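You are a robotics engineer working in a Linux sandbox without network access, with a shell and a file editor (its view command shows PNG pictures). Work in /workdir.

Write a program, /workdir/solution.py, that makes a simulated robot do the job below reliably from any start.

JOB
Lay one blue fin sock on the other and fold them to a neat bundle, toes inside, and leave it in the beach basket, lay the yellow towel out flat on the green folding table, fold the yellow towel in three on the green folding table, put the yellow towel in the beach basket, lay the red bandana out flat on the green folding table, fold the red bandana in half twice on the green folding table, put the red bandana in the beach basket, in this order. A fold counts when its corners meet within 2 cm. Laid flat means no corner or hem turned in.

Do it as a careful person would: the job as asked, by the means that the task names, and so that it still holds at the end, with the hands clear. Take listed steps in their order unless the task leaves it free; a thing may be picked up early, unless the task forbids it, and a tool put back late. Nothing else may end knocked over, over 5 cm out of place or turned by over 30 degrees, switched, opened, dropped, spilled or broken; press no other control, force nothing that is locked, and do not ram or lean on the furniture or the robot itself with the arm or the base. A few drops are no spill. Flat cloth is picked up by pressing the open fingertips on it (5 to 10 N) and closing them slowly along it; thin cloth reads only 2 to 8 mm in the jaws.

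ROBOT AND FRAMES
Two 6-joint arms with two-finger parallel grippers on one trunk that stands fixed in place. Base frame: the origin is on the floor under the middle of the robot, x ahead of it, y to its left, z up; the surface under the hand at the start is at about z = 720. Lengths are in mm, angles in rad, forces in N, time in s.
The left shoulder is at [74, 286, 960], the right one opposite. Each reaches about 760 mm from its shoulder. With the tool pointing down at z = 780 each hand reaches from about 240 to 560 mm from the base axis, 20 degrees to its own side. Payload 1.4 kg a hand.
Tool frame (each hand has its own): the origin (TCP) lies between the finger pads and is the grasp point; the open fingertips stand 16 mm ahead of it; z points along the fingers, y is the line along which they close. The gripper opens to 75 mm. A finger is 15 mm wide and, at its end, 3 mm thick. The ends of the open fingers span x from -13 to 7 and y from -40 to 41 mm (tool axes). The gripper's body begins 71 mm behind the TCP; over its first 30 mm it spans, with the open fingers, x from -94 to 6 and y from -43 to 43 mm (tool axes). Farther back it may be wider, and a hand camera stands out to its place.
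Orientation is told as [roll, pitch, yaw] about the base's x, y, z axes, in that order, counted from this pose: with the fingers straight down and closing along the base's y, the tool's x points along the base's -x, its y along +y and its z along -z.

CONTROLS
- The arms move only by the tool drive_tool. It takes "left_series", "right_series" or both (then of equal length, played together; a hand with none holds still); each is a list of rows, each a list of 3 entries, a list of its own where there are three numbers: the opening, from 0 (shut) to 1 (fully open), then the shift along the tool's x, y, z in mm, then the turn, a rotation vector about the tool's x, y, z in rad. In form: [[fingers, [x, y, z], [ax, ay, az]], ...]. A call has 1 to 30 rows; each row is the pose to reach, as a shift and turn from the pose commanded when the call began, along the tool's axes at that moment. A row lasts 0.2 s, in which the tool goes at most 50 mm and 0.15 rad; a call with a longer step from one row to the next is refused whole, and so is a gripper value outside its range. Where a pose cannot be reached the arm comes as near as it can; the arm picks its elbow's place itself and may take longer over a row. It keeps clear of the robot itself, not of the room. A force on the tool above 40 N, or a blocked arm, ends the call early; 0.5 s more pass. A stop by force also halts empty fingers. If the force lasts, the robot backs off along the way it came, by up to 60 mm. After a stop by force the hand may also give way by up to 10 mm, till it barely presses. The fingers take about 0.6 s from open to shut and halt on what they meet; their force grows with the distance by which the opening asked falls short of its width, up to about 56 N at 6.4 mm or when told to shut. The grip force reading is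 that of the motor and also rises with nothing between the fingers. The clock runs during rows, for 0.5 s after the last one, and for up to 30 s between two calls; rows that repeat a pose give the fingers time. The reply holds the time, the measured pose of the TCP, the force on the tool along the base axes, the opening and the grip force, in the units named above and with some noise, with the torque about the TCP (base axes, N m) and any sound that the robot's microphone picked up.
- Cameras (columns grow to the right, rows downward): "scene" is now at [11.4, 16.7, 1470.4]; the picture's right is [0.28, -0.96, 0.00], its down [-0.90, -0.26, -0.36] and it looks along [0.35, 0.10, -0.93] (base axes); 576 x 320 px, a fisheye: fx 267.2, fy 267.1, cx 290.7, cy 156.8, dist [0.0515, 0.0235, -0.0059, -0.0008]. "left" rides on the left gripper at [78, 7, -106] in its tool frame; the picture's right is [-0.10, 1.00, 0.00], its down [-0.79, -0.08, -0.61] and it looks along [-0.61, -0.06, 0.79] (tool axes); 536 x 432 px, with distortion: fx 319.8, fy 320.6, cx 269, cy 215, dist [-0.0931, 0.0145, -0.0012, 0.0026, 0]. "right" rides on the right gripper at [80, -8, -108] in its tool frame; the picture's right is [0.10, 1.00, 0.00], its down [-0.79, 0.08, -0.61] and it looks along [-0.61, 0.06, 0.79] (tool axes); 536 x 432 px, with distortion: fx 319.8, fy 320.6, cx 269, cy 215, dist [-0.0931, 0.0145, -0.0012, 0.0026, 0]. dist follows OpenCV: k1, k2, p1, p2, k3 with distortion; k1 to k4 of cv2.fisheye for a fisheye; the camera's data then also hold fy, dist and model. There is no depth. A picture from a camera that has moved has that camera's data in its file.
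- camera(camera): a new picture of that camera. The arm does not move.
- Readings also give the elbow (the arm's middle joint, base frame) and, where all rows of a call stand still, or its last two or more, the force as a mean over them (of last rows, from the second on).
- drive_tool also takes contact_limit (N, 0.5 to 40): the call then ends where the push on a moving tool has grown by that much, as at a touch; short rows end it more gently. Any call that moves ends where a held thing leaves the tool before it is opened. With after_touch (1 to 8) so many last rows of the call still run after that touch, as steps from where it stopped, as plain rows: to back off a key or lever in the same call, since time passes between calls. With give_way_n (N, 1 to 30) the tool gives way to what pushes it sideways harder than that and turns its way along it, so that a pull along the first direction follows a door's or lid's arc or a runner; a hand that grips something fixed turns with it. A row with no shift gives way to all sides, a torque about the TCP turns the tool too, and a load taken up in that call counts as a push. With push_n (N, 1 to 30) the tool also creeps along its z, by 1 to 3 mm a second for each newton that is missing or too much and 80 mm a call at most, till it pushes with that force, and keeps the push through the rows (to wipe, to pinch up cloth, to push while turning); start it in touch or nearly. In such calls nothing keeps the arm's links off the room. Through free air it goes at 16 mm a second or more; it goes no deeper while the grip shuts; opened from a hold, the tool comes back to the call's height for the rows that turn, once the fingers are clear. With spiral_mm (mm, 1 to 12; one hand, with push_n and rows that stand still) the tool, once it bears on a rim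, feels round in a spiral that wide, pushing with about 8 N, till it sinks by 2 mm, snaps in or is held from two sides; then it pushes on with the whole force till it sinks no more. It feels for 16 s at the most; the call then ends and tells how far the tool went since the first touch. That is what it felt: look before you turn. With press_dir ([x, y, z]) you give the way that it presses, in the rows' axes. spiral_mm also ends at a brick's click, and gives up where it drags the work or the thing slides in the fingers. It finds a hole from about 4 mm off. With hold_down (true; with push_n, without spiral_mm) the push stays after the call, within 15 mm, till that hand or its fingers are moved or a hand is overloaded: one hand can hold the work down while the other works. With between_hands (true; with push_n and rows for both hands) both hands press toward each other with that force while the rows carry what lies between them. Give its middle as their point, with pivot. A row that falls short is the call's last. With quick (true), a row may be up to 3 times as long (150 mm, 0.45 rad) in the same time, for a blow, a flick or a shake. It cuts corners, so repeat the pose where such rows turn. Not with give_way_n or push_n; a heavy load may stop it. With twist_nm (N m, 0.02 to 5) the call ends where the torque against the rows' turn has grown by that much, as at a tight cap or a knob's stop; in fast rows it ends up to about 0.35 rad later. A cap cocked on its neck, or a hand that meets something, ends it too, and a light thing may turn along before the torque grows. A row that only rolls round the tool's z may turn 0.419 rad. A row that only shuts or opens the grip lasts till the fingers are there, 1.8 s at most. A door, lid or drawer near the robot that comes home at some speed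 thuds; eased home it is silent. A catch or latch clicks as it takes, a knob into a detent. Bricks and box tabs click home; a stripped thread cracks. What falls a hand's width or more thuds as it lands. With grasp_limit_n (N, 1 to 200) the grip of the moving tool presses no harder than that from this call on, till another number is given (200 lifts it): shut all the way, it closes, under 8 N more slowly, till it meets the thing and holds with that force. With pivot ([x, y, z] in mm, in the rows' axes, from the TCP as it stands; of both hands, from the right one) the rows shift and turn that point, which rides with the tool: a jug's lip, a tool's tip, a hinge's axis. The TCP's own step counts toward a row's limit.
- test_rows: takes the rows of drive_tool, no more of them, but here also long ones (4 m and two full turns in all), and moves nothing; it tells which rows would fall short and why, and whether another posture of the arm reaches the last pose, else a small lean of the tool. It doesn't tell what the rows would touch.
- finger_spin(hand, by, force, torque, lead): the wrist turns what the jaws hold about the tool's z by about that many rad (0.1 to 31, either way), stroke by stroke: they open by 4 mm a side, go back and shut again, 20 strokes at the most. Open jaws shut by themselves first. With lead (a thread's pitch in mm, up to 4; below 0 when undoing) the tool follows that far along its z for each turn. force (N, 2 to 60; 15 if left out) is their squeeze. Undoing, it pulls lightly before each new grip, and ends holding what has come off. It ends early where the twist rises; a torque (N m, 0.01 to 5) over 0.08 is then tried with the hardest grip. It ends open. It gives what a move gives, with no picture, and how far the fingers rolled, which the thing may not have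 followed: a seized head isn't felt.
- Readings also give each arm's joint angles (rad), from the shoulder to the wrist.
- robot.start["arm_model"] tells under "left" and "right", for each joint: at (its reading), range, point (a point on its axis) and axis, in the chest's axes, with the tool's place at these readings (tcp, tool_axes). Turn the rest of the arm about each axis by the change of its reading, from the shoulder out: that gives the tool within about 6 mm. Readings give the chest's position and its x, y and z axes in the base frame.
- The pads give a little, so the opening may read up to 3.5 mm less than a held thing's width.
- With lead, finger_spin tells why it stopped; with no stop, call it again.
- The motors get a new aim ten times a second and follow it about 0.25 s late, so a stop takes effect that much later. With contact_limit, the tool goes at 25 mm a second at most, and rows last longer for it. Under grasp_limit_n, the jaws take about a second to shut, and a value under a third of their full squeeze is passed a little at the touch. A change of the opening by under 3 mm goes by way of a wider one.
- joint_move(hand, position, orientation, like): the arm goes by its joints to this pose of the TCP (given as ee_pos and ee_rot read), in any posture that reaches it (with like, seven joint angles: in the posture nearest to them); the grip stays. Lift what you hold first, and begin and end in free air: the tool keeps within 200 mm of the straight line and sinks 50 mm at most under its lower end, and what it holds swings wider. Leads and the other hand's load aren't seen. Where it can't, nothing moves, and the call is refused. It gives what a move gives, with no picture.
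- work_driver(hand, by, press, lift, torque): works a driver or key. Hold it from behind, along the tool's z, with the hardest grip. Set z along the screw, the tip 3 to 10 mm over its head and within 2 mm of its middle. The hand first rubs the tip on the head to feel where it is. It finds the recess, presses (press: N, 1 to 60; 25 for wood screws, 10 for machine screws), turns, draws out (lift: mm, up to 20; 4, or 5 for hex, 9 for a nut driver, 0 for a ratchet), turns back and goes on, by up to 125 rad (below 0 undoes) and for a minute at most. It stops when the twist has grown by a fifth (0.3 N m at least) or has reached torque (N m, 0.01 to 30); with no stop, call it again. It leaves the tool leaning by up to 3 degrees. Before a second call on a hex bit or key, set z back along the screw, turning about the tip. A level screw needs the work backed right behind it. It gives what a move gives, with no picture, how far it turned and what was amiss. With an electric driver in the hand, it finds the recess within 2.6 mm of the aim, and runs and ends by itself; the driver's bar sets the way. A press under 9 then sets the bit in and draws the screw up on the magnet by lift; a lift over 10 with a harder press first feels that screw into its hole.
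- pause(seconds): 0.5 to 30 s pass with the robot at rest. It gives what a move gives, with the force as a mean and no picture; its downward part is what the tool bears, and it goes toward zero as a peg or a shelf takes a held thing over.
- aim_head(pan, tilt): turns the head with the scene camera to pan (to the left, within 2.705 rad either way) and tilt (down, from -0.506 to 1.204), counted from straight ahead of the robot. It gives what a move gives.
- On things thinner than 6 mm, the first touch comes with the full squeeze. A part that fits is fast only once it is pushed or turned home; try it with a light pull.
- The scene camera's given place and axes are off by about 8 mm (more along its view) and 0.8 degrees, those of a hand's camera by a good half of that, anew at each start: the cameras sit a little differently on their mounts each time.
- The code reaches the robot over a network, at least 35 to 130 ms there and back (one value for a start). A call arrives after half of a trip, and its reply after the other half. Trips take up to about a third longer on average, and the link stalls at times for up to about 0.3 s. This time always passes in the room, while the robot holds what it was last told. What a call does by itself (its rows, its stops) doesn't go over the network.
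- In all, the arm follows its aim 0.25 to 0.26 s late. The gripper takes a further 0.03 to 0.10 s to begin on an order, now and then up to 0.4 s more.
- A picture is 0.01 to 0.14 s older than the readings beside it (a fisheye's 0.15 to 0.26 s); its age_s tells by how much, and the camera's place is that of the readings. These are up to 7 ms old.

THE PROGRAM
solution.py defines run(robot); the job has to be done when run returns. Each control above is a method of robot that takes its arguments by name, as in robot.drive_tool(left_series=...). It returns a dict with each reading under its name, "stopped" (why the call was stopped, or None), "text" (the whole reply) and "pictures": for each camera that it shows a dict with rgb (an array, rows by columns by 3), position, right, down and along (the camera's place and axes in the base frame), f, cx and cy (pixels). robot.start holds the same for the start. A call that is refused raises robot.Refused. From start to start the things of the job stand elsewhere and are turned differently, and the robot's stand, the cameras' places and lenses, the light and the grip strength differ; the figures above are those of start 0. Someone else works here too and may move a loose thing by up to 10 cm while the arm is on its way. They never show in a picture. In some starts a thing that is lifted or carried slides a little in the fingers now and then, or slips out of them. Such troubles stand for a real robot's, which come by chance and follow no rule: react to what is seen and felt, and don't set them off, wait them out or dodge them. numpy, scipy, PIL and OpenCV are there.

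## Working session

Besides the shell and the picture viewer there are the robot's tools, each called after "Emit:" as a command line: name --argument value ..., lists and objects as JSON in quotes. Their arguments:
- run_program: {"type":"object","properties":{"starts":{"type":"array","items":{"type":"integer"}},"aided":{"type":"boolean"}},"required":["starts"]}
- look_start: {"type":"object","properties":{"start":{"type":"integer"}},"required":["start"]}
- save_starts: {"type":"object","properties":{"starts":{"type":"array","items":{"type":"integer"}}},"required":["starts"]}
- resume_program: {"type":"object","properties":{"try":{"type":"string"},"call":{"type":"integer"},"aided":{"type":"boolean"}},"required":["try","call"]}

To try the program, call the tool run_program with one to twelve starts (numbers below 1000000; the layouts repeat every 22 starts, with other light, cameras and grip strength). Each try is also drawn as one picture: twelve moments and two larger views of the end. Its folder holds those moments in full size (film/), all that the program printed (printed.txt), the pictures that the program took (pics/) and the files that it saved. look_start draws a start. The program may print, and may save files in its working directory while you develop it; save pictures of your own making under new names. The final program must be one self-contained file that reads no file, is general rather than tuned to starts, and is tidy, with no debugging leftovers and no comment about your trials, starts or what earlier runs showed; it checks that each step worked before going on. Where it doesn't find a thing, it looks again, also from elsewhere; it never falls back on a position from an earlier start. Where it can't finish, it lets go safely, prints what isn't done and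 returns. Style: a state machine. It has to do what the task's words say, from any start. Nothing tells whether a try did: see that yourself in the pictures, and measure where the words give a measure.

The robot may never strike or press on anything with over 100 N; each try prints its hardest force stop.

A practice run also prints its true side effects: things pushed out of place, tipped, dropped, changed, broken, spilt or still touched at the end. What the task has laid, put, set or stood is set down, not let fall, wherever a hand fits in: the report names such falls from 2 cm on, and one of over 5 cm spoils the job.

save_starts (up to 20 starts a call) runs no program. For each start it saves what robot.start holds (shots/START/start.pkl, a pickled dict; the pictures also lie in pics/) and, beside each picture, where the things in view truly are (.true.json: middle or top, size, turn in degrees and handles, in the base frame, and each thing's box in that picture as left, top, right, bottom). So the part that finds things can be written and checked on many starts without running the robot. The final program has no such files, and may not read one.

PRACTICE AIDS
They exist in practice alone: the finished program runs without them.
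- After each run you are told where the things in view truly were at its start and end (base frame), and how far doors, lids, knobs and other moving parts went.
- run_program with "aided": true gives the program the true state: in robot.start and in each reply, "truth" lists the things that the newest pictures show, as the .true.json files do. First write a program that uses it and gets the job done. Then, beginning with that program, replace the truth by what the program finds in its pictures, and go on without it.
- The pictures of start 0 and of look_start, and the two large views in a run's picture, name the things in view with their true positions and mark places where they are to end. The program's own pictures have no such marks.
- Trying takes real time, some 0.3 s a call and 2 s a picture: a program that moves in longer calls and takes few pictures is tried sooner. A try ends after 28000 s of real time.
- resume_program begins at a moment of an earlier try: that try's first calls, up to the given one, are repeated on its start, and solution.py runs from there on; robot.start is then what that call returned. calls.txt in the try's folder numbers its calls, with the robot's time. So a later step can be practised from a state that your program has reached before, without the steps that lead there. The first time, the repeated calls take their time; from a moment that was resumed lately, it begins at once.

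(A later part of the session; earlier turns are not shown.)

```bash
cd /workdir && wc -l src/*.py dev/*.py && cat src/a_geometry.py src/b_vision.py
```

```text
   221 src/a_geometry.py
   246 src/b_vision.py
   220 src/c_rig.py
    98 src/d_calib.py
   154 src/e_plan.py
   236 src/f_bench.py
   100 src/g_cloth.py
    35 src/h_socks.py
   262 src/i_spread.py
    68 src/j_socks.py
    10 dev/build.py
    46 dev/cam.py
    41 dev/common.py
    72 dev/core.py
    10 dev/crop.py
    68 dev/debug.py
     5 dev/ed.py
    65 dev/exp1.py
    49 dev/exp2.py
    44 dev/exp3.py
    20 dev/exp4.py
    22 dev/exp5.py
    36 dev/off.py
    34 dev/probe1.py
    47 dev/probe2.py
  1658 dev/prog.py
    13 dev/sheet.py
     4 dev/tips.py
  3884 total
import copy
import itertools
import math

import cv2
import numpy as np
from scipy import ndimage, optimize
from scipy.spatial import cKDTree
from scipy.spatial.transform import Rotation
from debug import note, show, nearest, lowest  # dbg

TABLE_Z = 720.0
SHOULDER_Z = 960.0
JAW = 75.0
HANDS = ("left", "right")
SIDE = {"left": 1.0, "right": -1.0}
OTHER = {"left": "right", "right": "left"}
ARM_BASE = {hand: np.array([60.0, 300.0 * SIDE[hand]]) for hand in HANDS}
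UPPER_ARM, FOREARM, WRIST_LINK, ELBOW_CRANK = 264.0, 252.3, 74.0, 0.2403
WRIST_TO_TCP = np.array([44.1, 0.0, 166.4])
TCP_TO_TIP = np.array([4.0, 0.0, 16.0])
FINGERS_DOWN = np.diag([-1.0, 1.0, -1.0])
UP = np.array([0.0, 0.0, 1.0])
PLATE_FRONT = 152.0
MAX_TWIST = 1.85

# A pose is an array: the fingertips' place, the tool's yaw, tilt and roll, and the jaws' gap.
X, Y, Z, YAW, TILT, ROLL, GAP = range(7)


class Setback(Exception):
    """A step did not work out; the state machine looks again and carries on from what it sees."""


# ---------------------------------------------------------------- geometry

def unit(v):
    v = np.asarray(v, float)
    return v / np.maximum(np.linalg.norm(v, axis=-1, keepdims=True), 1e-9)


def dist(a, b):
    return np.linalg.norm(np.asarray(a, float) - np.asarray(b, float), axis=-1)


def heading(v):
    return math.atan2(v[1], v[0])


def direction(angle):
    return np.array([math.cos(angle), math.sin(angle)])


def perp(v):
    v = np.asarray(v, float)
    return np.stack([-v[..., 1], v[..., 0]], -1)


def turned(v, angle):
    return np.asarray(v, float) * math.cos(angle) + perp(v) * math.sin(angle)


def wrap(angle, period=2 * math.pi):
    return (angle + period / 2) % period - period / 2


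def spin(rotvec):
    return cv2.Rodrigues(np.asarray(rotvec, float))[0]


# ---------------------------------------------------------------- arm model

def tool_axes(pose):
    """Axes of a tool whose fingers lean by the pose's tilt toward its yaw, and by its roll to the left of that."""
    return spin(pose[YAW] * UP) @ spin([pose[ROLL], -pose[TILT], 0.0]) @ FINGERS_DOWN


def tool_angles(axes):
    """The yaw, tilt and roll that give these axes."""
    lean = unit(axes[:2, 2]) * math.acos(np.clip(-axes[2, 2], -1, 1))
    yaw = heading((spin([*perp(lean), 0.0]) @ axes @ FINGERS_DOWN)[:, 0])
    return (yaw, *turned(lean, -yaw))


def solve_arm(hand, pose):
    """Joint angles (signed as on the right arm) for a pose, and the reach to spare in mm."""
    axes = tool_axes(pose)
    x, y, z = axes.T
    wrist = pose[:3] - axes @ (WRIST_TO_TCP + TCP_TO_TIP)
    q1 = heading(wrist[:2] - ARM_BASE[hand])
    out = np.array([math.cos(q1), math.sin(q1), 0.0])
    pitch = math.atan2(z @ out, z[2]) % (2 * math.pi)
    q5 = math.asin(max(-1.0, min(1.0, z[1] * out[0] - z[0] * out[1])))
    hinge = out * math.cos(pitch) - UP * math.sin(pitch)
    q6 = math.atan2(-(hinge @ y), hinge @ x)
    r = math.hypot(*(wrist[:2] - ARM_BASE[hand])) - 20.0 - WRIST_LINK * math.sin(pitch)
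    h = wrist[2] - SHOULDER_Z - WRIST_LINK * math.cos(pitch)
    span = math.hypot(r, h)
    cosine = (span**2 - UPPER_ARM**2 - FOREARM**2) / (2 * UPPER_ARM * FOREARM)
    bend = math.acos(max(-1.0, min(1.0, cosine)))
    q2 = math.atan2(r, h) - math.atan2(FOREARM * math.sin(bend), UPPER_ARM + FOREARM * math.cos(bend))
    q3 = bend + ELBOW_CRANK
    return np.array([q1, q2, q3, pitch - q2 - q3, q5, q6]), UPPER_ARM + FOREARM - span


def arm_frames(hand, q):
    """The chain shoulder, elbow, wrist pitch joint, wrist, TCP, and the tool's axes."""
    out = np.array([math.cos(q[0]), math.sin(q[0]), 0.0])
    across = np.array([-out[1], out[0], 0.0])

    def link(angle):
        return out * math.sin(angle) + UP * math.cos(angle)

    pitch = q[1] + q[2] + q[3]
    shoulder = np.array([*ARM_BASE[hand], SHOULDER_Z]) + 20.0 * out
    elbow = shoulder + UPPER_ARM * link(q[1])
    knuckle = elbow + FOREARM * link(q[1] + q[2] - ELBOW_CRANK)
    wrist = knuckle + WRIST_LINK * link(pitch)
    hinge = link(pitch + math.pi / 2)
    z = link(pitch) * math.cos(q[4]) + across * math.sin(q[4])
    side = across * math.cos(q[4]) - link(pitch) * math.sin(q[4])
    x = hinge * math.cos(q[5]) + side * math.sin(q[5])
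    y = side * math.cos(q[5]) - hinge * math.sin(q[5])
    axes = np.array([x, y, z]).T
    return np.array([shoulder, elbow, knuckle, wrist, wrist + axes @ WRIST_TO_TCP]), axes


# Balls (x, y, z, radius) in the tool frame that cover the fingers, the gripper and its camera.
TOOL_BALLS = np.array([[-8, 0, -20, 14], [-25, 0, -50, 28], [-82, 36, -88, 32], [-82, -36, -88, 32], [-20, 38, -80, 29],
                       [-20, -38, -80, 29], [-44, 0, -130, 34], [25, 0, -115, 14], [85, 0, -112, 26]], float)


def arm_balls(hand, q):
    """Balls (x, y, z, radius) that cover the arm; those of the tool come first."""
    chain, axes = arm_frames(hand, q)
    tool = np.column_stack([chain[4] + TOOL_BALLS[:, :3] @ axes.T, TOOL_BALLS[:, 3]])
    links = np.vstack([chain[3], np.linspace(chain[2], chain[1], 7), np.linspace(chain[1], chain[0], 7)[1:]])
    return np.vstack([tool, np.column_stack([links, np.full(len(links), 54.0)])])


def plate_gap(hand, q):
    """How far the hand and wrist keep from the plate that carries the arms."""
    balls = arm_balls(hand, q)[1:len(TOOL_BALLS) + 2]
    plate = np.clip(balls[:, :3], [-100, -410, 0], [PLATE_FRONT, 410, 895])
    return (dist(balls[:, :3], plate) - np.minimum(balls[:, 3], 46)).min()


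def within_reach(hand, pose, spare=12.0):
    """Whether the arm takes this pose clear of its joint stops, its own plate and the table."""
    q, left_over = solve_arm(hand, pose)
    if left_over < spare or not (abs(q[0]) < 2.3 and -1.2 < q[1] < 1.95 and q[2] < 2.92
                                 and abs(q[3]) < 1.42 and abs(q[4]) < 1.3 and abs(q[5]) < 1.95):
        return False
    balls = arm_balls(hand, q)[2:len(TOOL_BALLS)]
    return bool(plate_gap(hand, q) > 13 and (balls[:, 2] - balls[:, 3] > TABLE_Z + 8).all())


def balls_gap(a, b):
    """The least distance between two sets of balls, or between each two of two rows of such sets."""
    a, b = a[..., :, None, :], b[..., None, :, :]
    return (dist(a[..., :3], b[..., :3]) - a[..., 3] - b[..., 3]).min((-1, -2))


def pose_balls(hand, pose):
    return arm_balls(hand, solve_arm(hand, pose)[0])


def arms_gap(poses):
    """The distance between the two arms at these poses."""
    return balls_gap(*(pose_balls(hand, poses[hand]) for hand in HANDS))


def outward(hand, xy):
    """The heading from the arm's base to a point."""
    return heading(np.asarray(xy[:2], float) - ARM_BASE[hand])


def stance(hand, xy, height, yaw=None, tilt=0.0, gap=0.0, max_tilt=2.1, min_tilt=-0.4, spare=16.0):
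    """The pose at this height over the table that leans most nearly by tilt; None if there is none."""
    yaw = outward(hand, xy) if yaw is None else yaw
    leans = tilt + 0.1 * np.array(sorted(range(-12, 22), key=abs))
    for lean in leans[(leans <= max(max_tilt, tilt)) & (leans >= min(min_tilt, tilt))]:
        pose = np.array([xy[0], xy[1], TABLE_Z + height, yaw, lean, 0.0, gap])
        if within_reach(hand, pose, spare):
            return pose
    return None


def leaned(hand, pose, lean):
    """The pose with the fingers leaning further away from the arm's base."""
    pose = np.array(pose, float)
    pose[TILT:GAP] += lean * direction(outward(hand, pose) - pose[YAW])
    return pose


LEANS = 0.08 * np.array(sorted(range(-6, 28), key=abs))


def poise(hand, xy, height, yaw=None, lean=(0.0, 0.0), spare=16.0):
    """A pose for carrying, as near to this yaw and lean (base axes) as the arm allows; None if there is none."""
    bearing = outward(hand, xy)
    yaw = bearing if yaw is None else np.clip(yaw, bearing - MAX_TWIST, bearing + MAX_TWIST)
    pose = np.array([xy[0], xy[1], TABLE_Z + height, yaw, *turned(lean, -yaw), 0.0])
    return next((trial for trial in (leaned(hand, pose, more) for more in LEANS)
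                 if within_reach(hand, trial, spare)), None)


def lean_of(pose):
    return turned(pose[TILT:GAP], pose[YAW])


def altered(pose, xy=None, height=None, gap=None, rise=0.0):
    pose = np.array(pose, float)
    if xy is not None:
        pose[:2] = xy
    if height is not None:
        pose[Z] = TABLE_Z + height
    if gap is not None:
        pose[GAP] = gap
    pose[Z] += rise
    return pose
# ---------------------------------------------------------------- pictures

TABLE_COLOUR = np.array([0.68, 1.0, 0.85], np.float32)


def disc(radius):
    size = 2 * max(1, int(round(radius))) + 1
    return cv2.getStructuringElement(cv2.MORPH_ELLIPSE, (size, size))


def grown(mask, radius):
    return cv2.dilate(mask.astype(np.uint8), disc(radius)) > 0


def shrunk(mask, radius):
    return cv2.erode(mask.astype(np.uint8), disc(radius)) > 0


def pieces(mask, least):
    """The connected parts of a mask with at least so many pixels, largest first."""
    count, labels, stats, _ = cv2.connectedComponentsWithStats(mask.astype(np.uint8))
    order = sorted(range(1, count), key=lambda i: -stats[i, cv2.CC_STAT_AREA])
    return [labels == i for i in order if stats[i, cv2.CC_STAT_AREA] >= least]


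def coloured(image, name):
    """Which pixels have this colour, in an image scaled so that the table shows as TABLE_COLOUR."""
    r, g, b = image[..., 0], image[..., 1], image[..., 2]
    if name == "green":
        return (g > 1.14 * r) & (g < 2.3 * r + 0.05) & (b < 1.03 * g) & (b > 0.62 * g) & (g > 0.22)
    if name == "blue":
        return (b > 1.3 * g + 0.03) & (b > 1.8 * r + 0.05)
    if name == "yellow":
        return (r > 0.92 * g) & (r < 1.55 * g) & (b < 0.66 * g - 0.03) & (g > 0.25)
    if name == "red":
        return (r > 1.55 * g + 0.04) & (r > 1.6 * b + 0.04) & (b > 0.62 * g - 0.04)
    if name == "white":
        return (r > 0.9 * g) & (r > 0.9 * b) & (r > 0.85)
    if name == "tan":
        return (r > 1.0 * g) & (r < 1.8 * g) & (b < 0.75 * g) & (g > 0.1)
    return (image.max(-1) < 0.55) & (image.max(-1) - image.min(-1) < 0.09)


class View:
    """One picture with the model of the camera that took it."""

    def __init__(self, picture):
        self.rgb = np.ascontiguousarray(picture["rgb"], dtype=np.uint8)
        self.origin = np.array(picture["position"], float)
        self.axes = np.array([picture[k] for k in ("right", "down", "along")], float).T
        self.focal = np.array([picture["f"], picture.get("fy", picture["f"])], float)
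        self.centre = np.array([picture["cx"], picture["cy"]], float)
        self.fisheye = picture.get("model") == "fisheye"
        self.lens = np.array(picture.get("dist", np.zeros(5)), float)
        self.image = None
        self.hidden = np.zeros(self.rgb.shape[:2], bool)

    def balance(self, fallback):
        """Scales the colours by those of the table, and returns the table's colour."""
        rows, cols = np.mgrid[2:self.rgb.shape[0]:6, 2:self.rgb.shape[1]:6].reshape(2, -1)
        x, y = self.on_plane(np.column_stack([cols, rows]), TABLE_Z).T
        samples = self.rgb[rows, cols].astype(np.float32)
        r, g, b = samples.T
        table = ((g > 1.17 * r) & (g < 2.1 * r) & (b < 1.12 * g) & (b > 0.65 * g) & (g > 40)
                 & (x > 150) & (x < 850) & (abs(y) < 700))
        colour = np.median(samples[table], axis=0) if table.sum() > 120 else fallback
        self.image = self.rgb.astype(np.float32) * (TABLE_COLOUR / colour).astype(np.float32)
        return colour

    def remounted(self, mount):
        """This view with the camera shifted (mm) and turned (mrad) along its own axes."""
        view = copy.copy(self)
        view.origin = self.origin + self.axes @ mount[:3]
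        view.axes = self.axes @ spin(mount[3:] / 1000)
        return view

    def pixels(self, points):
        """Where points of the base frame show; far outside the picture if they do not."""
        local = (np.asarray(points, float) - self.origin) @ self.axes
        x, y, z = local[..., 0], local[..., 1], local[..., 2]
        k = self.lens
        if self.fisheye:
            r = np.maximum(np.hypot(x, y), 1e-9)
            t = np.arctan2(r, z)
            t2 = t * t
            scale = t * (1 + t2 * (k[0] + t2 * (k[1] + t2 * (k[2] + t2 * k[3])))) / r
            u, v, seen = x * scale, y * scale, t < 1.45
        else:
            depth = np.maximum(z, 1e-3)
            x, y = x / depth, y / depth
            r2 = np.minimum(x * x + y * y, 4.0)
            scale = 1 + r2 * (k[0] + r2 * (k[1] + r2 * k[4]))
            u = x * scale + 2 * k[2] * x * y + k[3] * (r2 + 2 * x * x)
            v = y * scale + k[2] * (r2 + 2 * y * y) + 2 * k[3] * x * y
            seen = r2 < 2.2
        return np.where(seen[..., None], np.stack([u, v], -1) * self.focal + self.centre, -1e4)

    def rays(self, pixels):
        pixels = np.asarray(pixels, float).reshape(-1, 1, 2)
        matrix = np.array([[self.focal[0], 0, self.centre[0]], [0, self.focal[1], self.centre[1]], [0, 0, 1]])
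        undistort = cv2.fisheye.undistortPoints if self.fisheye else cv2.undistortPoints
        flat = undistort(pixels, matrix, self.lens).reshape(-1, 2)
        return np.column_stack([flat, np.ones(len(flat))]) @ self.axes.T

    def on_plane(self, pixels, z):
        rays = self.rays(pixels)
        return self.origin[:2] + rays[:, :2] * ((z - self.origin[2]) / np.minimum(rays[:, 2:], -1e-3))


class Chart:
    """A view redrawn as seen from straight above: columns run along x, rows along y."""

    def __init__(self, view, low, high, step, height=3.0):
        self.low, self.step = np.array(low, float), step
        xs, ys = (np.arange(low[i], high[i], step) for i in range(2))
        self.grid = np.stack(np.meshgrid(xs, ys), -1)
        level = np.full(self.grid.shape[:2] + (1,), TABLE_Z + height)
        where = view.pixels(np.concatenate([self.grid, level], -1)).astype(np.float32)
        self.image = cv2.remap(view.image, where, None, cv2.INTER_LINEAR)
        self.seen = cv2.remap((~view.hidden).astype(np.float32), where, None, cv2.INTER_LINEAR) > 0.99

    def complete_with(self, other):
        fresh = other.seen & ~self.seen
        self.image[fresh] = other.image[fresh]
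        self.seen |= fresh

    def mask(self, colour):
        return coloured(self.image, colour) & self.seen

    def cells(self, xy):
        return (np.asarray(xy, float) - self.low) / self.step

    def at(self, layer, xy):
        """The values of a layer of this chart at points of the table."""
        cells = np.round(self.cells(xy)).astype(int)
        return layer[np.clip(cells[..., 1], 0, layer.shape[0] - 1), np.clip(cells[..., 0], 0, layer.shape[1] - 1)]

    def polygon(self, corners):
        layer = np.zeros(self.seen.shape, np.uint8)
        cv2.fillPoly(layer, [np.round(self.cells(corners)).astype(np.int32)], 1)
        return layer > 0

    def depth(self, mask):
        """How many mm each cell lies inside the mask."""
        return cv2.distanceTransform(mask.astype(np.uint8), cv2.DIST_L2, 5) * self.step

    def patches(self, colour, least, within=None):
        """The pieces of cloth of this colour, with their white pattern, from an area of least mm2 on."""
        allowed = self.seen if within is None else within
        mask = self.mask(colour) & allowed
        if colour != "blue":
            core = grown(shrunk(mask, 2 / self.step), 2 / self.step)
            mask = core | (self.mask("white") & allowed & grown(core, 26 / self.step))
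            bridged = shrunk(grown(mask, 9 / self.step), 9 / self.step)
            mask |= bridged & ~self.mask("green") & self.seen
        mask = grown(shrunk(mask, 2 / self.step), 2 / self.step)
        found = [ndimage.binary_fill_holes(part) for part in pieces(mask, least / self.step**2)]
        return [Patch(self, part) for part in found if (part & self.mask(colour)).sum() > 0.3 * part.sum()]


class Patch:
    """The outline of a thing on a chart: points counter-clockwise, 2 mm apart."""

    SPACING = 2.0

    def __init__(self, chart, mask):
        self.chart, self.mask = chart, mask
        self.area = mask.sum() * chart.step**2
        self.centre = chart.grid[mask].mean(0)
        contour = max(cv2.findContours(mask.astype(np.uint8), cv2.RETR_EXTERNAL, cv2.CHAIN_APPROX_NONE)[0], key=len)
        ring = contour[:, 0].astype(float)[::1 if cv2.contourArea(contour, True) > 0 else -1]
        ring = ndimage.gaussian_filter1d(chart.low + chart.step * ring, 1.0, axis=0, mode="wrap")
        ring = np.vstack([ring, ring[:1]])
        run = np.r_[0, np.cumsum(dist(ring[1:], ring[:-1]))]
        marks = np.linspace(0, run[-1], max(8, int(run[-1] / self.SPACING)), endpoint=False)
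        ring = np.column_stack([np.interp(marks, run, ring[:, i]) for i in range(2)])
        self.normals = -perp(unit(np.roll(ring, -2, 0) - np.roll(ring, 2, 0)))
        self.outline = ring + 0.5 * chart.step * self.normals
        self.real = chart.at(shrunk(chart.seen, 3 / chart.step + 1), self.outline)
        inner = (self.outline > chart.low + 4) & (self.outline < chart.grid[-1, -1] - 4)
        self.real &= inner.all(1)

    def farthest(self, way):
        return self.outline[np.argmax(self.outline @ way)]

    def corners(self, leg=34.0, widest=2.3):
        """The places where the outline comes to a point."""
        ring, count = self.outline, len(self.outline)
        k = int(leg / self.SPACING)
        before, after = unit(ring - np.roll(ring, k, 0)), unit(np.roll(ring, -k, 0) - ring)
        turn = np.arctan2((perp(before) * after).sum(1), (before * after).sum(1))
        peaks = (turn == ndimage.maximum_filter1d(turn, k, mode="wrap")) & (turn > math.pi - widest)
        peaks &= ndimage.minimum_filter1d(self.real, k, mode="wrap")
        return [Corner(*(ring[(i + way * np.arange(count // 2)) % count] for way in (1, -1)), k)
                for i in np.nonzero(peaks)[0] if count > 4 * k]


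class Corner:
    """A point of an outline, with the two straight edges that leave it."""

    def __init__(self, onward, backward, k):
        self.edges, self.lengths, anchors, self.crook = [], [], [], 0.0
        for side in (onward, backward):
            leg = side[3:k + 1]
            way = np.linalg.eigh(np.cov(leg.T))[1][:, 1]
            way = way * np.sign(way @ (leg[-1] - leg[0]))
            off = abs((side - leg.mean(0)) @ perp(way))
            strays = np.nonzero(off[k:] > 3 + 0.16 * np.arange(len(off) - k))[0]
            self.edges.append(way)
            self.lengths.append(Patch.SPACING * (k + strays[0] if len(strays) else len(side)))
            self.crook = max(self.crook, off[3:k + 1].max())
            anchors.append(leg.mean(0))
        self.angle = math.acos(np.clip(self.edges[0] @ self.edges[1], -1, 1))
        self.inward = unit(self.edges[0] + self.edges[1])
        normals = perp(self.edges)
        meet = np.linalg.lstsq(normals, (normals * anchors).sum(1), rcond=None)[0]
        self.blunt = float(dist(meet, onward[0]))
        self.point = meet if self.blunt < 7 else onward[0]

    def squareness(self):
        """How much this looks like one of the cloth's own corners lying free, from 0 to 1."""
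        flaws = (self.angle - math.pi / 2) / 0.3, self.crook / 2.5, self.blunt / 9
        return math.exp(-0.5 * sum(flaw**2 for flaw in flaws))


class Rect:
    """A rectangle on the table: its middle, the heading of its first side, and its two sizes."""

    def __init__(self, centre, angle, size):
        self.centre, self.angle, self.size = np.array(centre, float), angle, np.array(size, float)
        self.axes = np.array([direction(angle), perp(direction(angle))])

    @classmethod
    def around(cls, points):
        """The smallest rectangle round the points, its first side the one nearer to the x axis."""
        centre, size, degrees = cv2.minAreaRect(np.asarray(points, np.float32))
        quarter = round(degrees / 90)
        return cls(centre, math.radians(degrees - 90 * quarter), size[::-1] if quarter % 2 else size)

    def corners(self, margin=0.0):
        signs = np.array([[-1, -1], [1, -1], [1, 1], [-1, 1]])
        return self.centre + (signs * (self.size / 2 + margin)) @ self.axes

    def inside(self, xy):
        """How far points lie inside; negative outside."""
        return (self.size / 2 - abs((np.asarray(xy, float) - self.centre) @ self.axes.T)).min(-1)
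```

```bash
cd /workdir && cat src/c_rig.py src/d_calib.py
```

```text
# ---------------------------------------------------------------- the robot

ROW_TIME = 0.2
HEAD_TILT = 1.1
EMPTY = 0.35


class Slid(Setback):
    """A move was stopped because some cloth left the fingers, though they still hold some."""


def true_frame(hand, joints, errors):
    """The TCP and tool axes of an arm with these errors: six joint offsets (mrad), a base shift (mm)."""
    chain, axes = arm_frames(hand, joints + errors[:6] / 1000)
    return chain[4] + errors[6:], axes


class Arm:
    """What is known of one arm: its command, its readings and its calibration."""

    def __init__(self, hand, reply):
        self.hand = hand
        self.errors = np.zeros(9)
        self.anchored = False
        self.read(reply)
        self.resync()

    def read(self, reply):
        q = np.array(reply[self.hand + "_joint angles"], float)[[0, 1, 3, 4, 5, 6]]
        q[4] = math.pi / 2 - q[4]
        self.joints = q * np.where([1, 0, 0, 0, 1, 1], -SIDE[self.hand], 1.0)
        self.width = float(reply[self.hand + "_width"])
        self.force = np.array(reply[self.hand + "_force"], float)

    def frame(self):
        """The true TCP and tool axes, as far as they are known."""
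        return true_frame(self.hand, self.joints, self.errors)

    def tip(self):
        tcp, axes = self.frame()
        return tcp + axes @ TCP_TO_TIP

    def resync(self, gap=None):
        """Takes the measured pose for the commanded one."""
        chain, axes = arm_frames(self.hand, self.joints)
        self.sent = chain[4], axes
        self.pose = np.array([*self.tip(), *tool_angles(self.frame()[1]), self.width if gap is None else gap])
        self.pose[YAW] = self.joints[0] + wrap(self.pose[YAW] - self.joints[0])

    def joints_for(self, pose):
        return solve_arm(self.hand, pose - np.r_[self.errors[6:], np.zeros(4)])[0] - self.errors[:6] / 1000

    def command_for(self, pose):
        """The TCP and tool axes to command so that the hand truly takes this pose."""
        chain, axes = arm_frames(self.hand, self.joints_for(pose))
        return chain[4], axes

    def leaned_into_reach(self, pose):
        """The pose, tilted as little as is needed to keep the arm off its limits."""
        for change in sorted(np.arange(-0.6, 1.2, 0.02), key=abs):
            trial = leaned(self.hand, pose, change)
            q = self.joints_for(trial)
            if q[2] > ELBOW_CRANK + 0.3 and abs(q[3]) < 1.5 and plate_gap(self.hand, q) > 8:
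                return trial
        raise Setback(f"the {self.hand} arm cannot reach {np.round(pose[:3])}")

    def row_for(self, pose):
        (origin, start), (tcp, axes) = self.sent, self.command_for(pose)
        return [float(np.clip(pose[GAP] / JAW, 0, 1)), (start.T @ (tcp - origin)).tolist(),
                Rotation.from_matrix(start.T @ axes).as_rotvec().tolist()]


def hand_view(view, hand, joints, errors, mount):
    """A hand camera's view, put where an arm with these errors really holds it."""
    (read, read_axes), (true, true_axes) = arm_frames(hand, joints), true_frame(hand, joints, errors)
    view = view.remounted(mount)
    turn = true_axes @ read_axes.T
    view.origin, view.axes = true + turn @ (view.origin - read[4]), turn @ view.axes
    return view


class Rig:
    """Moves the arms by poses of the base frame and takes calibrated pictures."""

    def __init__(self, robot):
        self.robot = robot
        self.arms = {hand: Arm(hand, robot.start) for hand in HANDS}
        self.mounts = {name: np.zeros(6) for name in ("scene",) + HANDS}
        self.table_colours = {name: np.array([90.0, 132.0, 112.0]) for name in self.mounts}
        self.pan = None

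    def pose(self, hand):
        return self.arms[hand].pose.copy()

    def read(self, reply):
        for arm in self.arms.values():
            arm.read(reply)
        return reply

    def wait(self, seconds):
        self.read(self.robot.pause(seconds=seconds))

    def move(self, paths, speed=210.0, turn_rate=0.6, quick=False):
        """Takes the hands through their lists of poses together, starting and stopping gently."""
        if any(path is None or any(pose is None for pose in path) for path in paths.values()):
            raise Setback("a part of the way is out of reach")
        paths = {hand: np.atleast_2d(np.array(path, float)) for hand, path in paths.items()}
        legs = max(len(path) for path in paths.values())
        paths = {hand: np.vstack([self.pose(hand), path] + [path[-1]] * (legs - len(path)))
                 for hand, path in paths.items()}
        steps = np.array([np.diff(path, axis=0) for path in paths.values()])
        spans = np.maximum.reduce([np.linalg.norm(steps[..., :3], axis=-1) / speed,
                                   np.linalg.norm(steps[..., YAW:GAP], axis=-1) / turn_rate,
                                   abs(steps[..., GAP]) / min(speed, 110.0)]).max(0)
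        clock = np.r_[0, np.cumsum(np.maximum(spans, 1e-3))]
        count = math.ceil(clock[-1] / ROW_TIME)
        limit = 3.0 if quick else 1.0
        while True:
            pace = np.r_[0.5, np.ones(count - 1), 0.5] if count > 1 else np.ones(1)
            times = clock[-1] * np.cumsum(pace) / pace.sum()
            poses = {hand: [self.arms[hand].leaned_into_reach(np.array([np.interp(t, clock, c) for c in path.T]))
                            for t in times] for hand, path in paths.items()}
            excess = max(self.longest_step(hand, poses[hand]) for hand in poses) / limit
            if excess < 1:
                break
            if count > 150:
                raise Setback("the way is not smooth enough to follow")
            count = math.ceil(count * min(excess, 1.5))
        for part in np.array_split(np.arange(len(times)), math.ceil(len(times) / 30)):
            try:
                self.play({hand: [poses[hand][i] for i in part] for hand in poses}, quick)
            except Slid:
                lags = sum(dist(np.array(poses[hand])[part, :3], self.pose(hand)[:3]) for hand in poses)
                rest = {hand: poses[hand][part[lags.argmin()]:] for hand in poses}
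                return self.move(rest, speed, turn_rate, quick)

    def longest_step(self, hand, poses):
        """The longest step between these poses, as a share of what one row may take."""
        arm = self.arms[hand]
        frames = [arm.sent] + [arm.command_for(pose) for pose in poses]
        return max(max(dist(a[0], b[0]) / 49.0, np.linalg.norm(cv2.Rodrigues(a[1].T @ b[1])[0]) / 0.14)
                   for a, b in zip(frames, frames[1:]))

    def play(self, poses, quick=False):
        rows = {hand + "_series": [self.arms[hand].row_for(pose) for pose in poses[hand]] for hand in poses}
        try:
            reply = self.read(self.robot.drive_tool(**rows, **({"quick": True} if quick else {})))
        except self.robot.Refused as refusal:
            raise Setback(f"a move was refused: {refusal}") from None
        trouble = reply["stopped"] or ("out of reach" if "out of reach" in reply["text"] else None)
        for hand, path in poses.items():
            arm = self.arms[hand]
            arm.pose, arm.sent = path[-1], arm.command_for(path[-1])
            if trouble:
                arm.resync(path[-1][GAP])
                arm.anchored = False
            note("   ", hand[0], np.round(path[-1], 2), "off", np.round(arm.tip() - path[-1][:3]), "F", arm.force, "w", arm.width, level=2)  # dbg
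        if trouble and "left the tool" in trouble and all(self.arms[hand].width > EMPTY for hand in poses):
            raise Slid("the cloth slid in the fingers")
        if trouble:
            raise Setback(f"a move fell short: {trouble}")

    def anchor(self, hand):
        """Commands the present pose outright, since rows only ever count from the last command."""
        arm = self.arms[hand]
        if not arm.anchored:
            tcp, axes = arm.sent
            angles = Rotation.from_matrix(axes @ FINGERS_DOWN).as_euler("xyz")
            try:
                self.read(self.robot.joint_move(hand=hand, position=tcp.tolist(), orientation=angles.tolist()))
                arm.anchored = True
            except self.robot.Refused:
                arm.resync(arm.pose[GAP])
            note("anchor", hand, arm.anchored, arm.tip() - arm.pose[:3])  # dbg

    def snapshot(self, camera):
        """A picture with the camera's place as the robot tells it."""
        view = View(self.robot.camera(camera=camera)["pictures"][camera])
        self.table_colours[camera] = view.balance(self.table_colours[camera])
        return view

    def look_from_head(self, pan=0.0):
        if pan != self.pan:
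            self.read(self.robot.aim_head(pan=pan, tilt=HEAD_TILT))
            self.pan = pan
        self.wait(0.5)
        view = self.snapshot("scene").remounted(self.mounts["scene"])
        layer = np.zeros(view.hidden.shape, np.uint8)
        for hand, arm in self.arms.items():
            balls = arm_balls(hand, arm.joints + arm.errors[:6] / 1000) + np.r_[arm.errors[6:], 0]
            balls[:2, 3] += arm.width / 2
            for ball, (u, v) in zip(balls, view.pixels(balls[:, :3])):
                radius = 1.15 * view.focal[0] * min(ball[3], 46) / dist(ball[:3], view.origin)
                cv2.circle(layer, (int(u), int(v)), int(radius), 1, -1)
        front = np.linspace([PLATE_FRONT + 4, -412, 895], [PLATE_FRONT + 4, 412, 895], 12)
        plate = view.pixels(np.vstack([front, front[::-1] - [200, 0, 0]]))
        cv2.fillPoly(layer, [plate[plate[:, 0] > -1e3].astype(np.int32)], 1)
        view.hidden = layer > 0
        return view

    def look_from_hand(self, hand):
        arm = self.arms[hand]
        view = hand_view(self.snapshot(hand), hand, arm.joints, arm.errors, self.mounts[hand])
        view.hidden = gripper_mask(view, *arm.frame(), arm.width)
        return view


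def gripper_mask(view, tcp, axes, width):
    """The pixels of a hand camera's picture that show its own gripper."""
    layer = np.zeros(view.hidden.shape, np.uint8)
    finger = np.array([[9, -2, 18], [9, 6, 18], [-14, -2, 16], [-14, 12, 8], [-75, -2, -70],
                       [-75, 42, -70], [-12, 42, -70], [-12, -2, -70]], float)
    solids = [(finger + [0, width / 2, 0]) * [1, side, 1] for side in (-1, 1)]
    solids.append(np.array(list(itertools.product((-96, 6), (-56, 56), (-62, -75))), float))
    for solid in solids:
        corners = view.pixels(tcp + solid @ axes.T)
        cv2.fillConvexPoly(layer, cv2.convexHull(corners[corners[:, 0] > -1e3].astype(np.int32)), 1)
    plain = np.any([coloured(view.image, name) for name in ("green", "blue", "yellow", "red")], axis=0)
    plain = grown(shrunk(plain | (view.image.min(-1) > 0.95), 2), 2)
    return grown((grown(layer, 14) & ~plain) | shrunk(layer, 35), 2)
# ---------------------------------------------------------------- calibration

class Calibration:
    """Finds the joint offsets and camera mounts that make all pictures and touches agree."""

    ARM_SPREAD = np.array([12.0, 20.0, 30.0, 60.0, 30.0, 45.0, 12.0, 6.0, 8.0])
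    HAND_SPREAD = np.array([3.5, 3.5, 6.0, 7.0, 7.0, 7.0])
    SCENE_SPREAD = np.array([7.0, 7.0, 12.0, 11.0, 11.0, 11.0])
    LEVEL = TABLE_Z + 4.0

    def __init__(self, scene, patches):
        self.scene = scene
        points = np.vstack([patch.outline[patch.real] for patch in patches])
        self.normals = np.vstack([patch.normals[patch.real] for patch in patches])
        self.marks = scene.pixels(self.lifted(points))
        self.low, self.high = points.min(0) - 70, points.max(0) + 70
        self.sightings, self.fingertips, self.touches = [], [], []
        self.spread = np.r_[self.SCENE_SPREAD, np.tile(np.r_[self.ARM_SPREAD, self.HAND_SPREAD], 2), 2.0]
        self.values = np.zeros(len(self.spread))

    def lifted(self, points):
        return np.column_stack([points, np.full(len(points), self.LEVEL)])

    @staticmethod
    def share(values, hand):
        """One arm's errors and its camera's mount."""
        part = values[6 + 15 * HANDS.index(hand):][:15]
        return part[:9], part[9:]

    def add_picture(self, arm, view, colour):
        chain, axes = arm_frames(arm.hand, arm.joints)
        view.hidden = gripper_mask(view, chain[4], axes, arm.width)
        patches = Chart(view, self.low, self.high, 1.0, self.LEVEL - TABLE_Z).patches(colour, 1500)
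        if sum(patch.real.sum() for patch in patches) > 80:
            points = np.vstack([patch.outline[patch.real] for patch in patches])[::3]
            normals = np.vstack([patch.normals[patch.real] for patch in patches])[::3]
            self.sightings.append((arm.hand, arm.joints, view, view.pixels(self.lifted(points)), normals))
        dark = grown(shrunk(coloured(cv2.blur(view.image, (3, 3)), "dark"), 1), 2)
        for side in (-1, 1):
            tip = chain[4] + axes @ [6.5, side * (arm.width / 2 + 1.8), 16.0]
            u, v = np.round(view.pixels(tip)).astype(int)
            parts = [part for part in pieces(dark[v - 32:v + 48, u - 32:u + 32], 120) if part[-1].any()]
            if parts:
                rows, cols = np.nonzero(parts[0])
                pixel = np.array([cols[rows <= rows.min() + 3].mean() + u - 32, rows.min() + v - 32])
                self.fingertips.append((arm.hand, view, tip, pixel))

    def add_touch(self, arm):
        self.touches.append((arm.hand, arm.joints))

    def seen_by_hands(self, values):
        return [hand_view(view, hand, joints, *self.share(values, hand)).on_plane(pixels, self.LEVEL)
                for hand, joints, view, pixels, _ in self.sightings]

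    def misfits(self, values, pairs):
        """Outline, fingertip, touch and prior misfits, each in units of its spread."""
        marks = self.scene.remounted(values[:6]).on_plane(self.marks, self.LEVEL)
        marks = marks + values[-1] * self.normals
        outline = [((points - marks[index]) * self.normals[index]).sum(1) * weight
                   for points, (index, weight) in zip(self.seen_by_hands(values), pairs)]
        tips = np.ravel([view.remounted(self.share(values, hand)[1]).pixels(tip) - pixel
                         for hand, view, tip, pixel in self.fingertips]) / 2.5
        heights, drifts = [], []
        for hand, joints in self.touches:
            tcp, axes = true_frame(hand, joints, self.share(values, hand)[0])
            heights.append(((tcp + axes @ [7.0, 0, 16.0])[2] - TABLE_Z) / 0.8)
        for hand in HANDS:
            joints = np.array([0.0, 0.7, 1.6, 0.84, 0.0, 0.0])
            errors = self.share(values, hand)[0]
            drifts.append((true_frame(hand, joints, errors)[0] - arm_frames(hand, joints)[0][4]) / 3.5)
        return np.concatenate([*outline, tips / (1 + tips**2 / 4)**0.25, heights, *drifts, values / self.spread])

    def solve(self):
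        """Fits the values and returns how far the outlines typically still lie apart, in mm."""
        apart = []
        for tolerance in (40, 40, 30, 20, 12, 8, 5, 4, 3, 3):
            marks = self.scene.remounted(self.values[:6]).on_plane(self.marks, self.LEVEL)
            marks = marks + self.values[-1] * self.normals
            tree = cKDTree(np.hstack([marks, 1.5 * tolerance * self.normals]))
            pairs, apart = [], []
            for points, sighting in zip(self.seen_by_hands(self.values), self.sightings):
                gaps, index = tree.query(np.hstack([points, 1.5 * tolerance * sighting[4]]))
                pairs.append((index, 2.0 / math.sqrt(len(points)) / (1 + (gaps / (1.5 * tolerance))**2)))
                apart.append(np.median(abs(((points - marks[index]) * self.normals[index]).sum(1))))
            misfit = self.misfits(self.values, pairs)
            slopes = np.array([self.misfits(self.values + 0.05 * step, pairs) - misfit
                               for step in np.eye(len(self.values))]).T / 0.05
            self.values = self.values - np.linalg.lstsq(slopes, misfit, rcond=None)[0]
        note("calib", np.round(apart, 1), len(self.fingertips), np.round(self.values))  # dbg
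        return float(np.median(apart)) if apart else math.inf

    def apply(self, rig):
        rig.mounts["scene"] = self.values[:6]
        for hand, arm in rig.arms.items():
            arm.errors, rig.mounts[hand] = self.share(self.values, hand)
            sent = arm.sent
            arm.resync(arm.pose[GAP])
            arm.sent = sent
```

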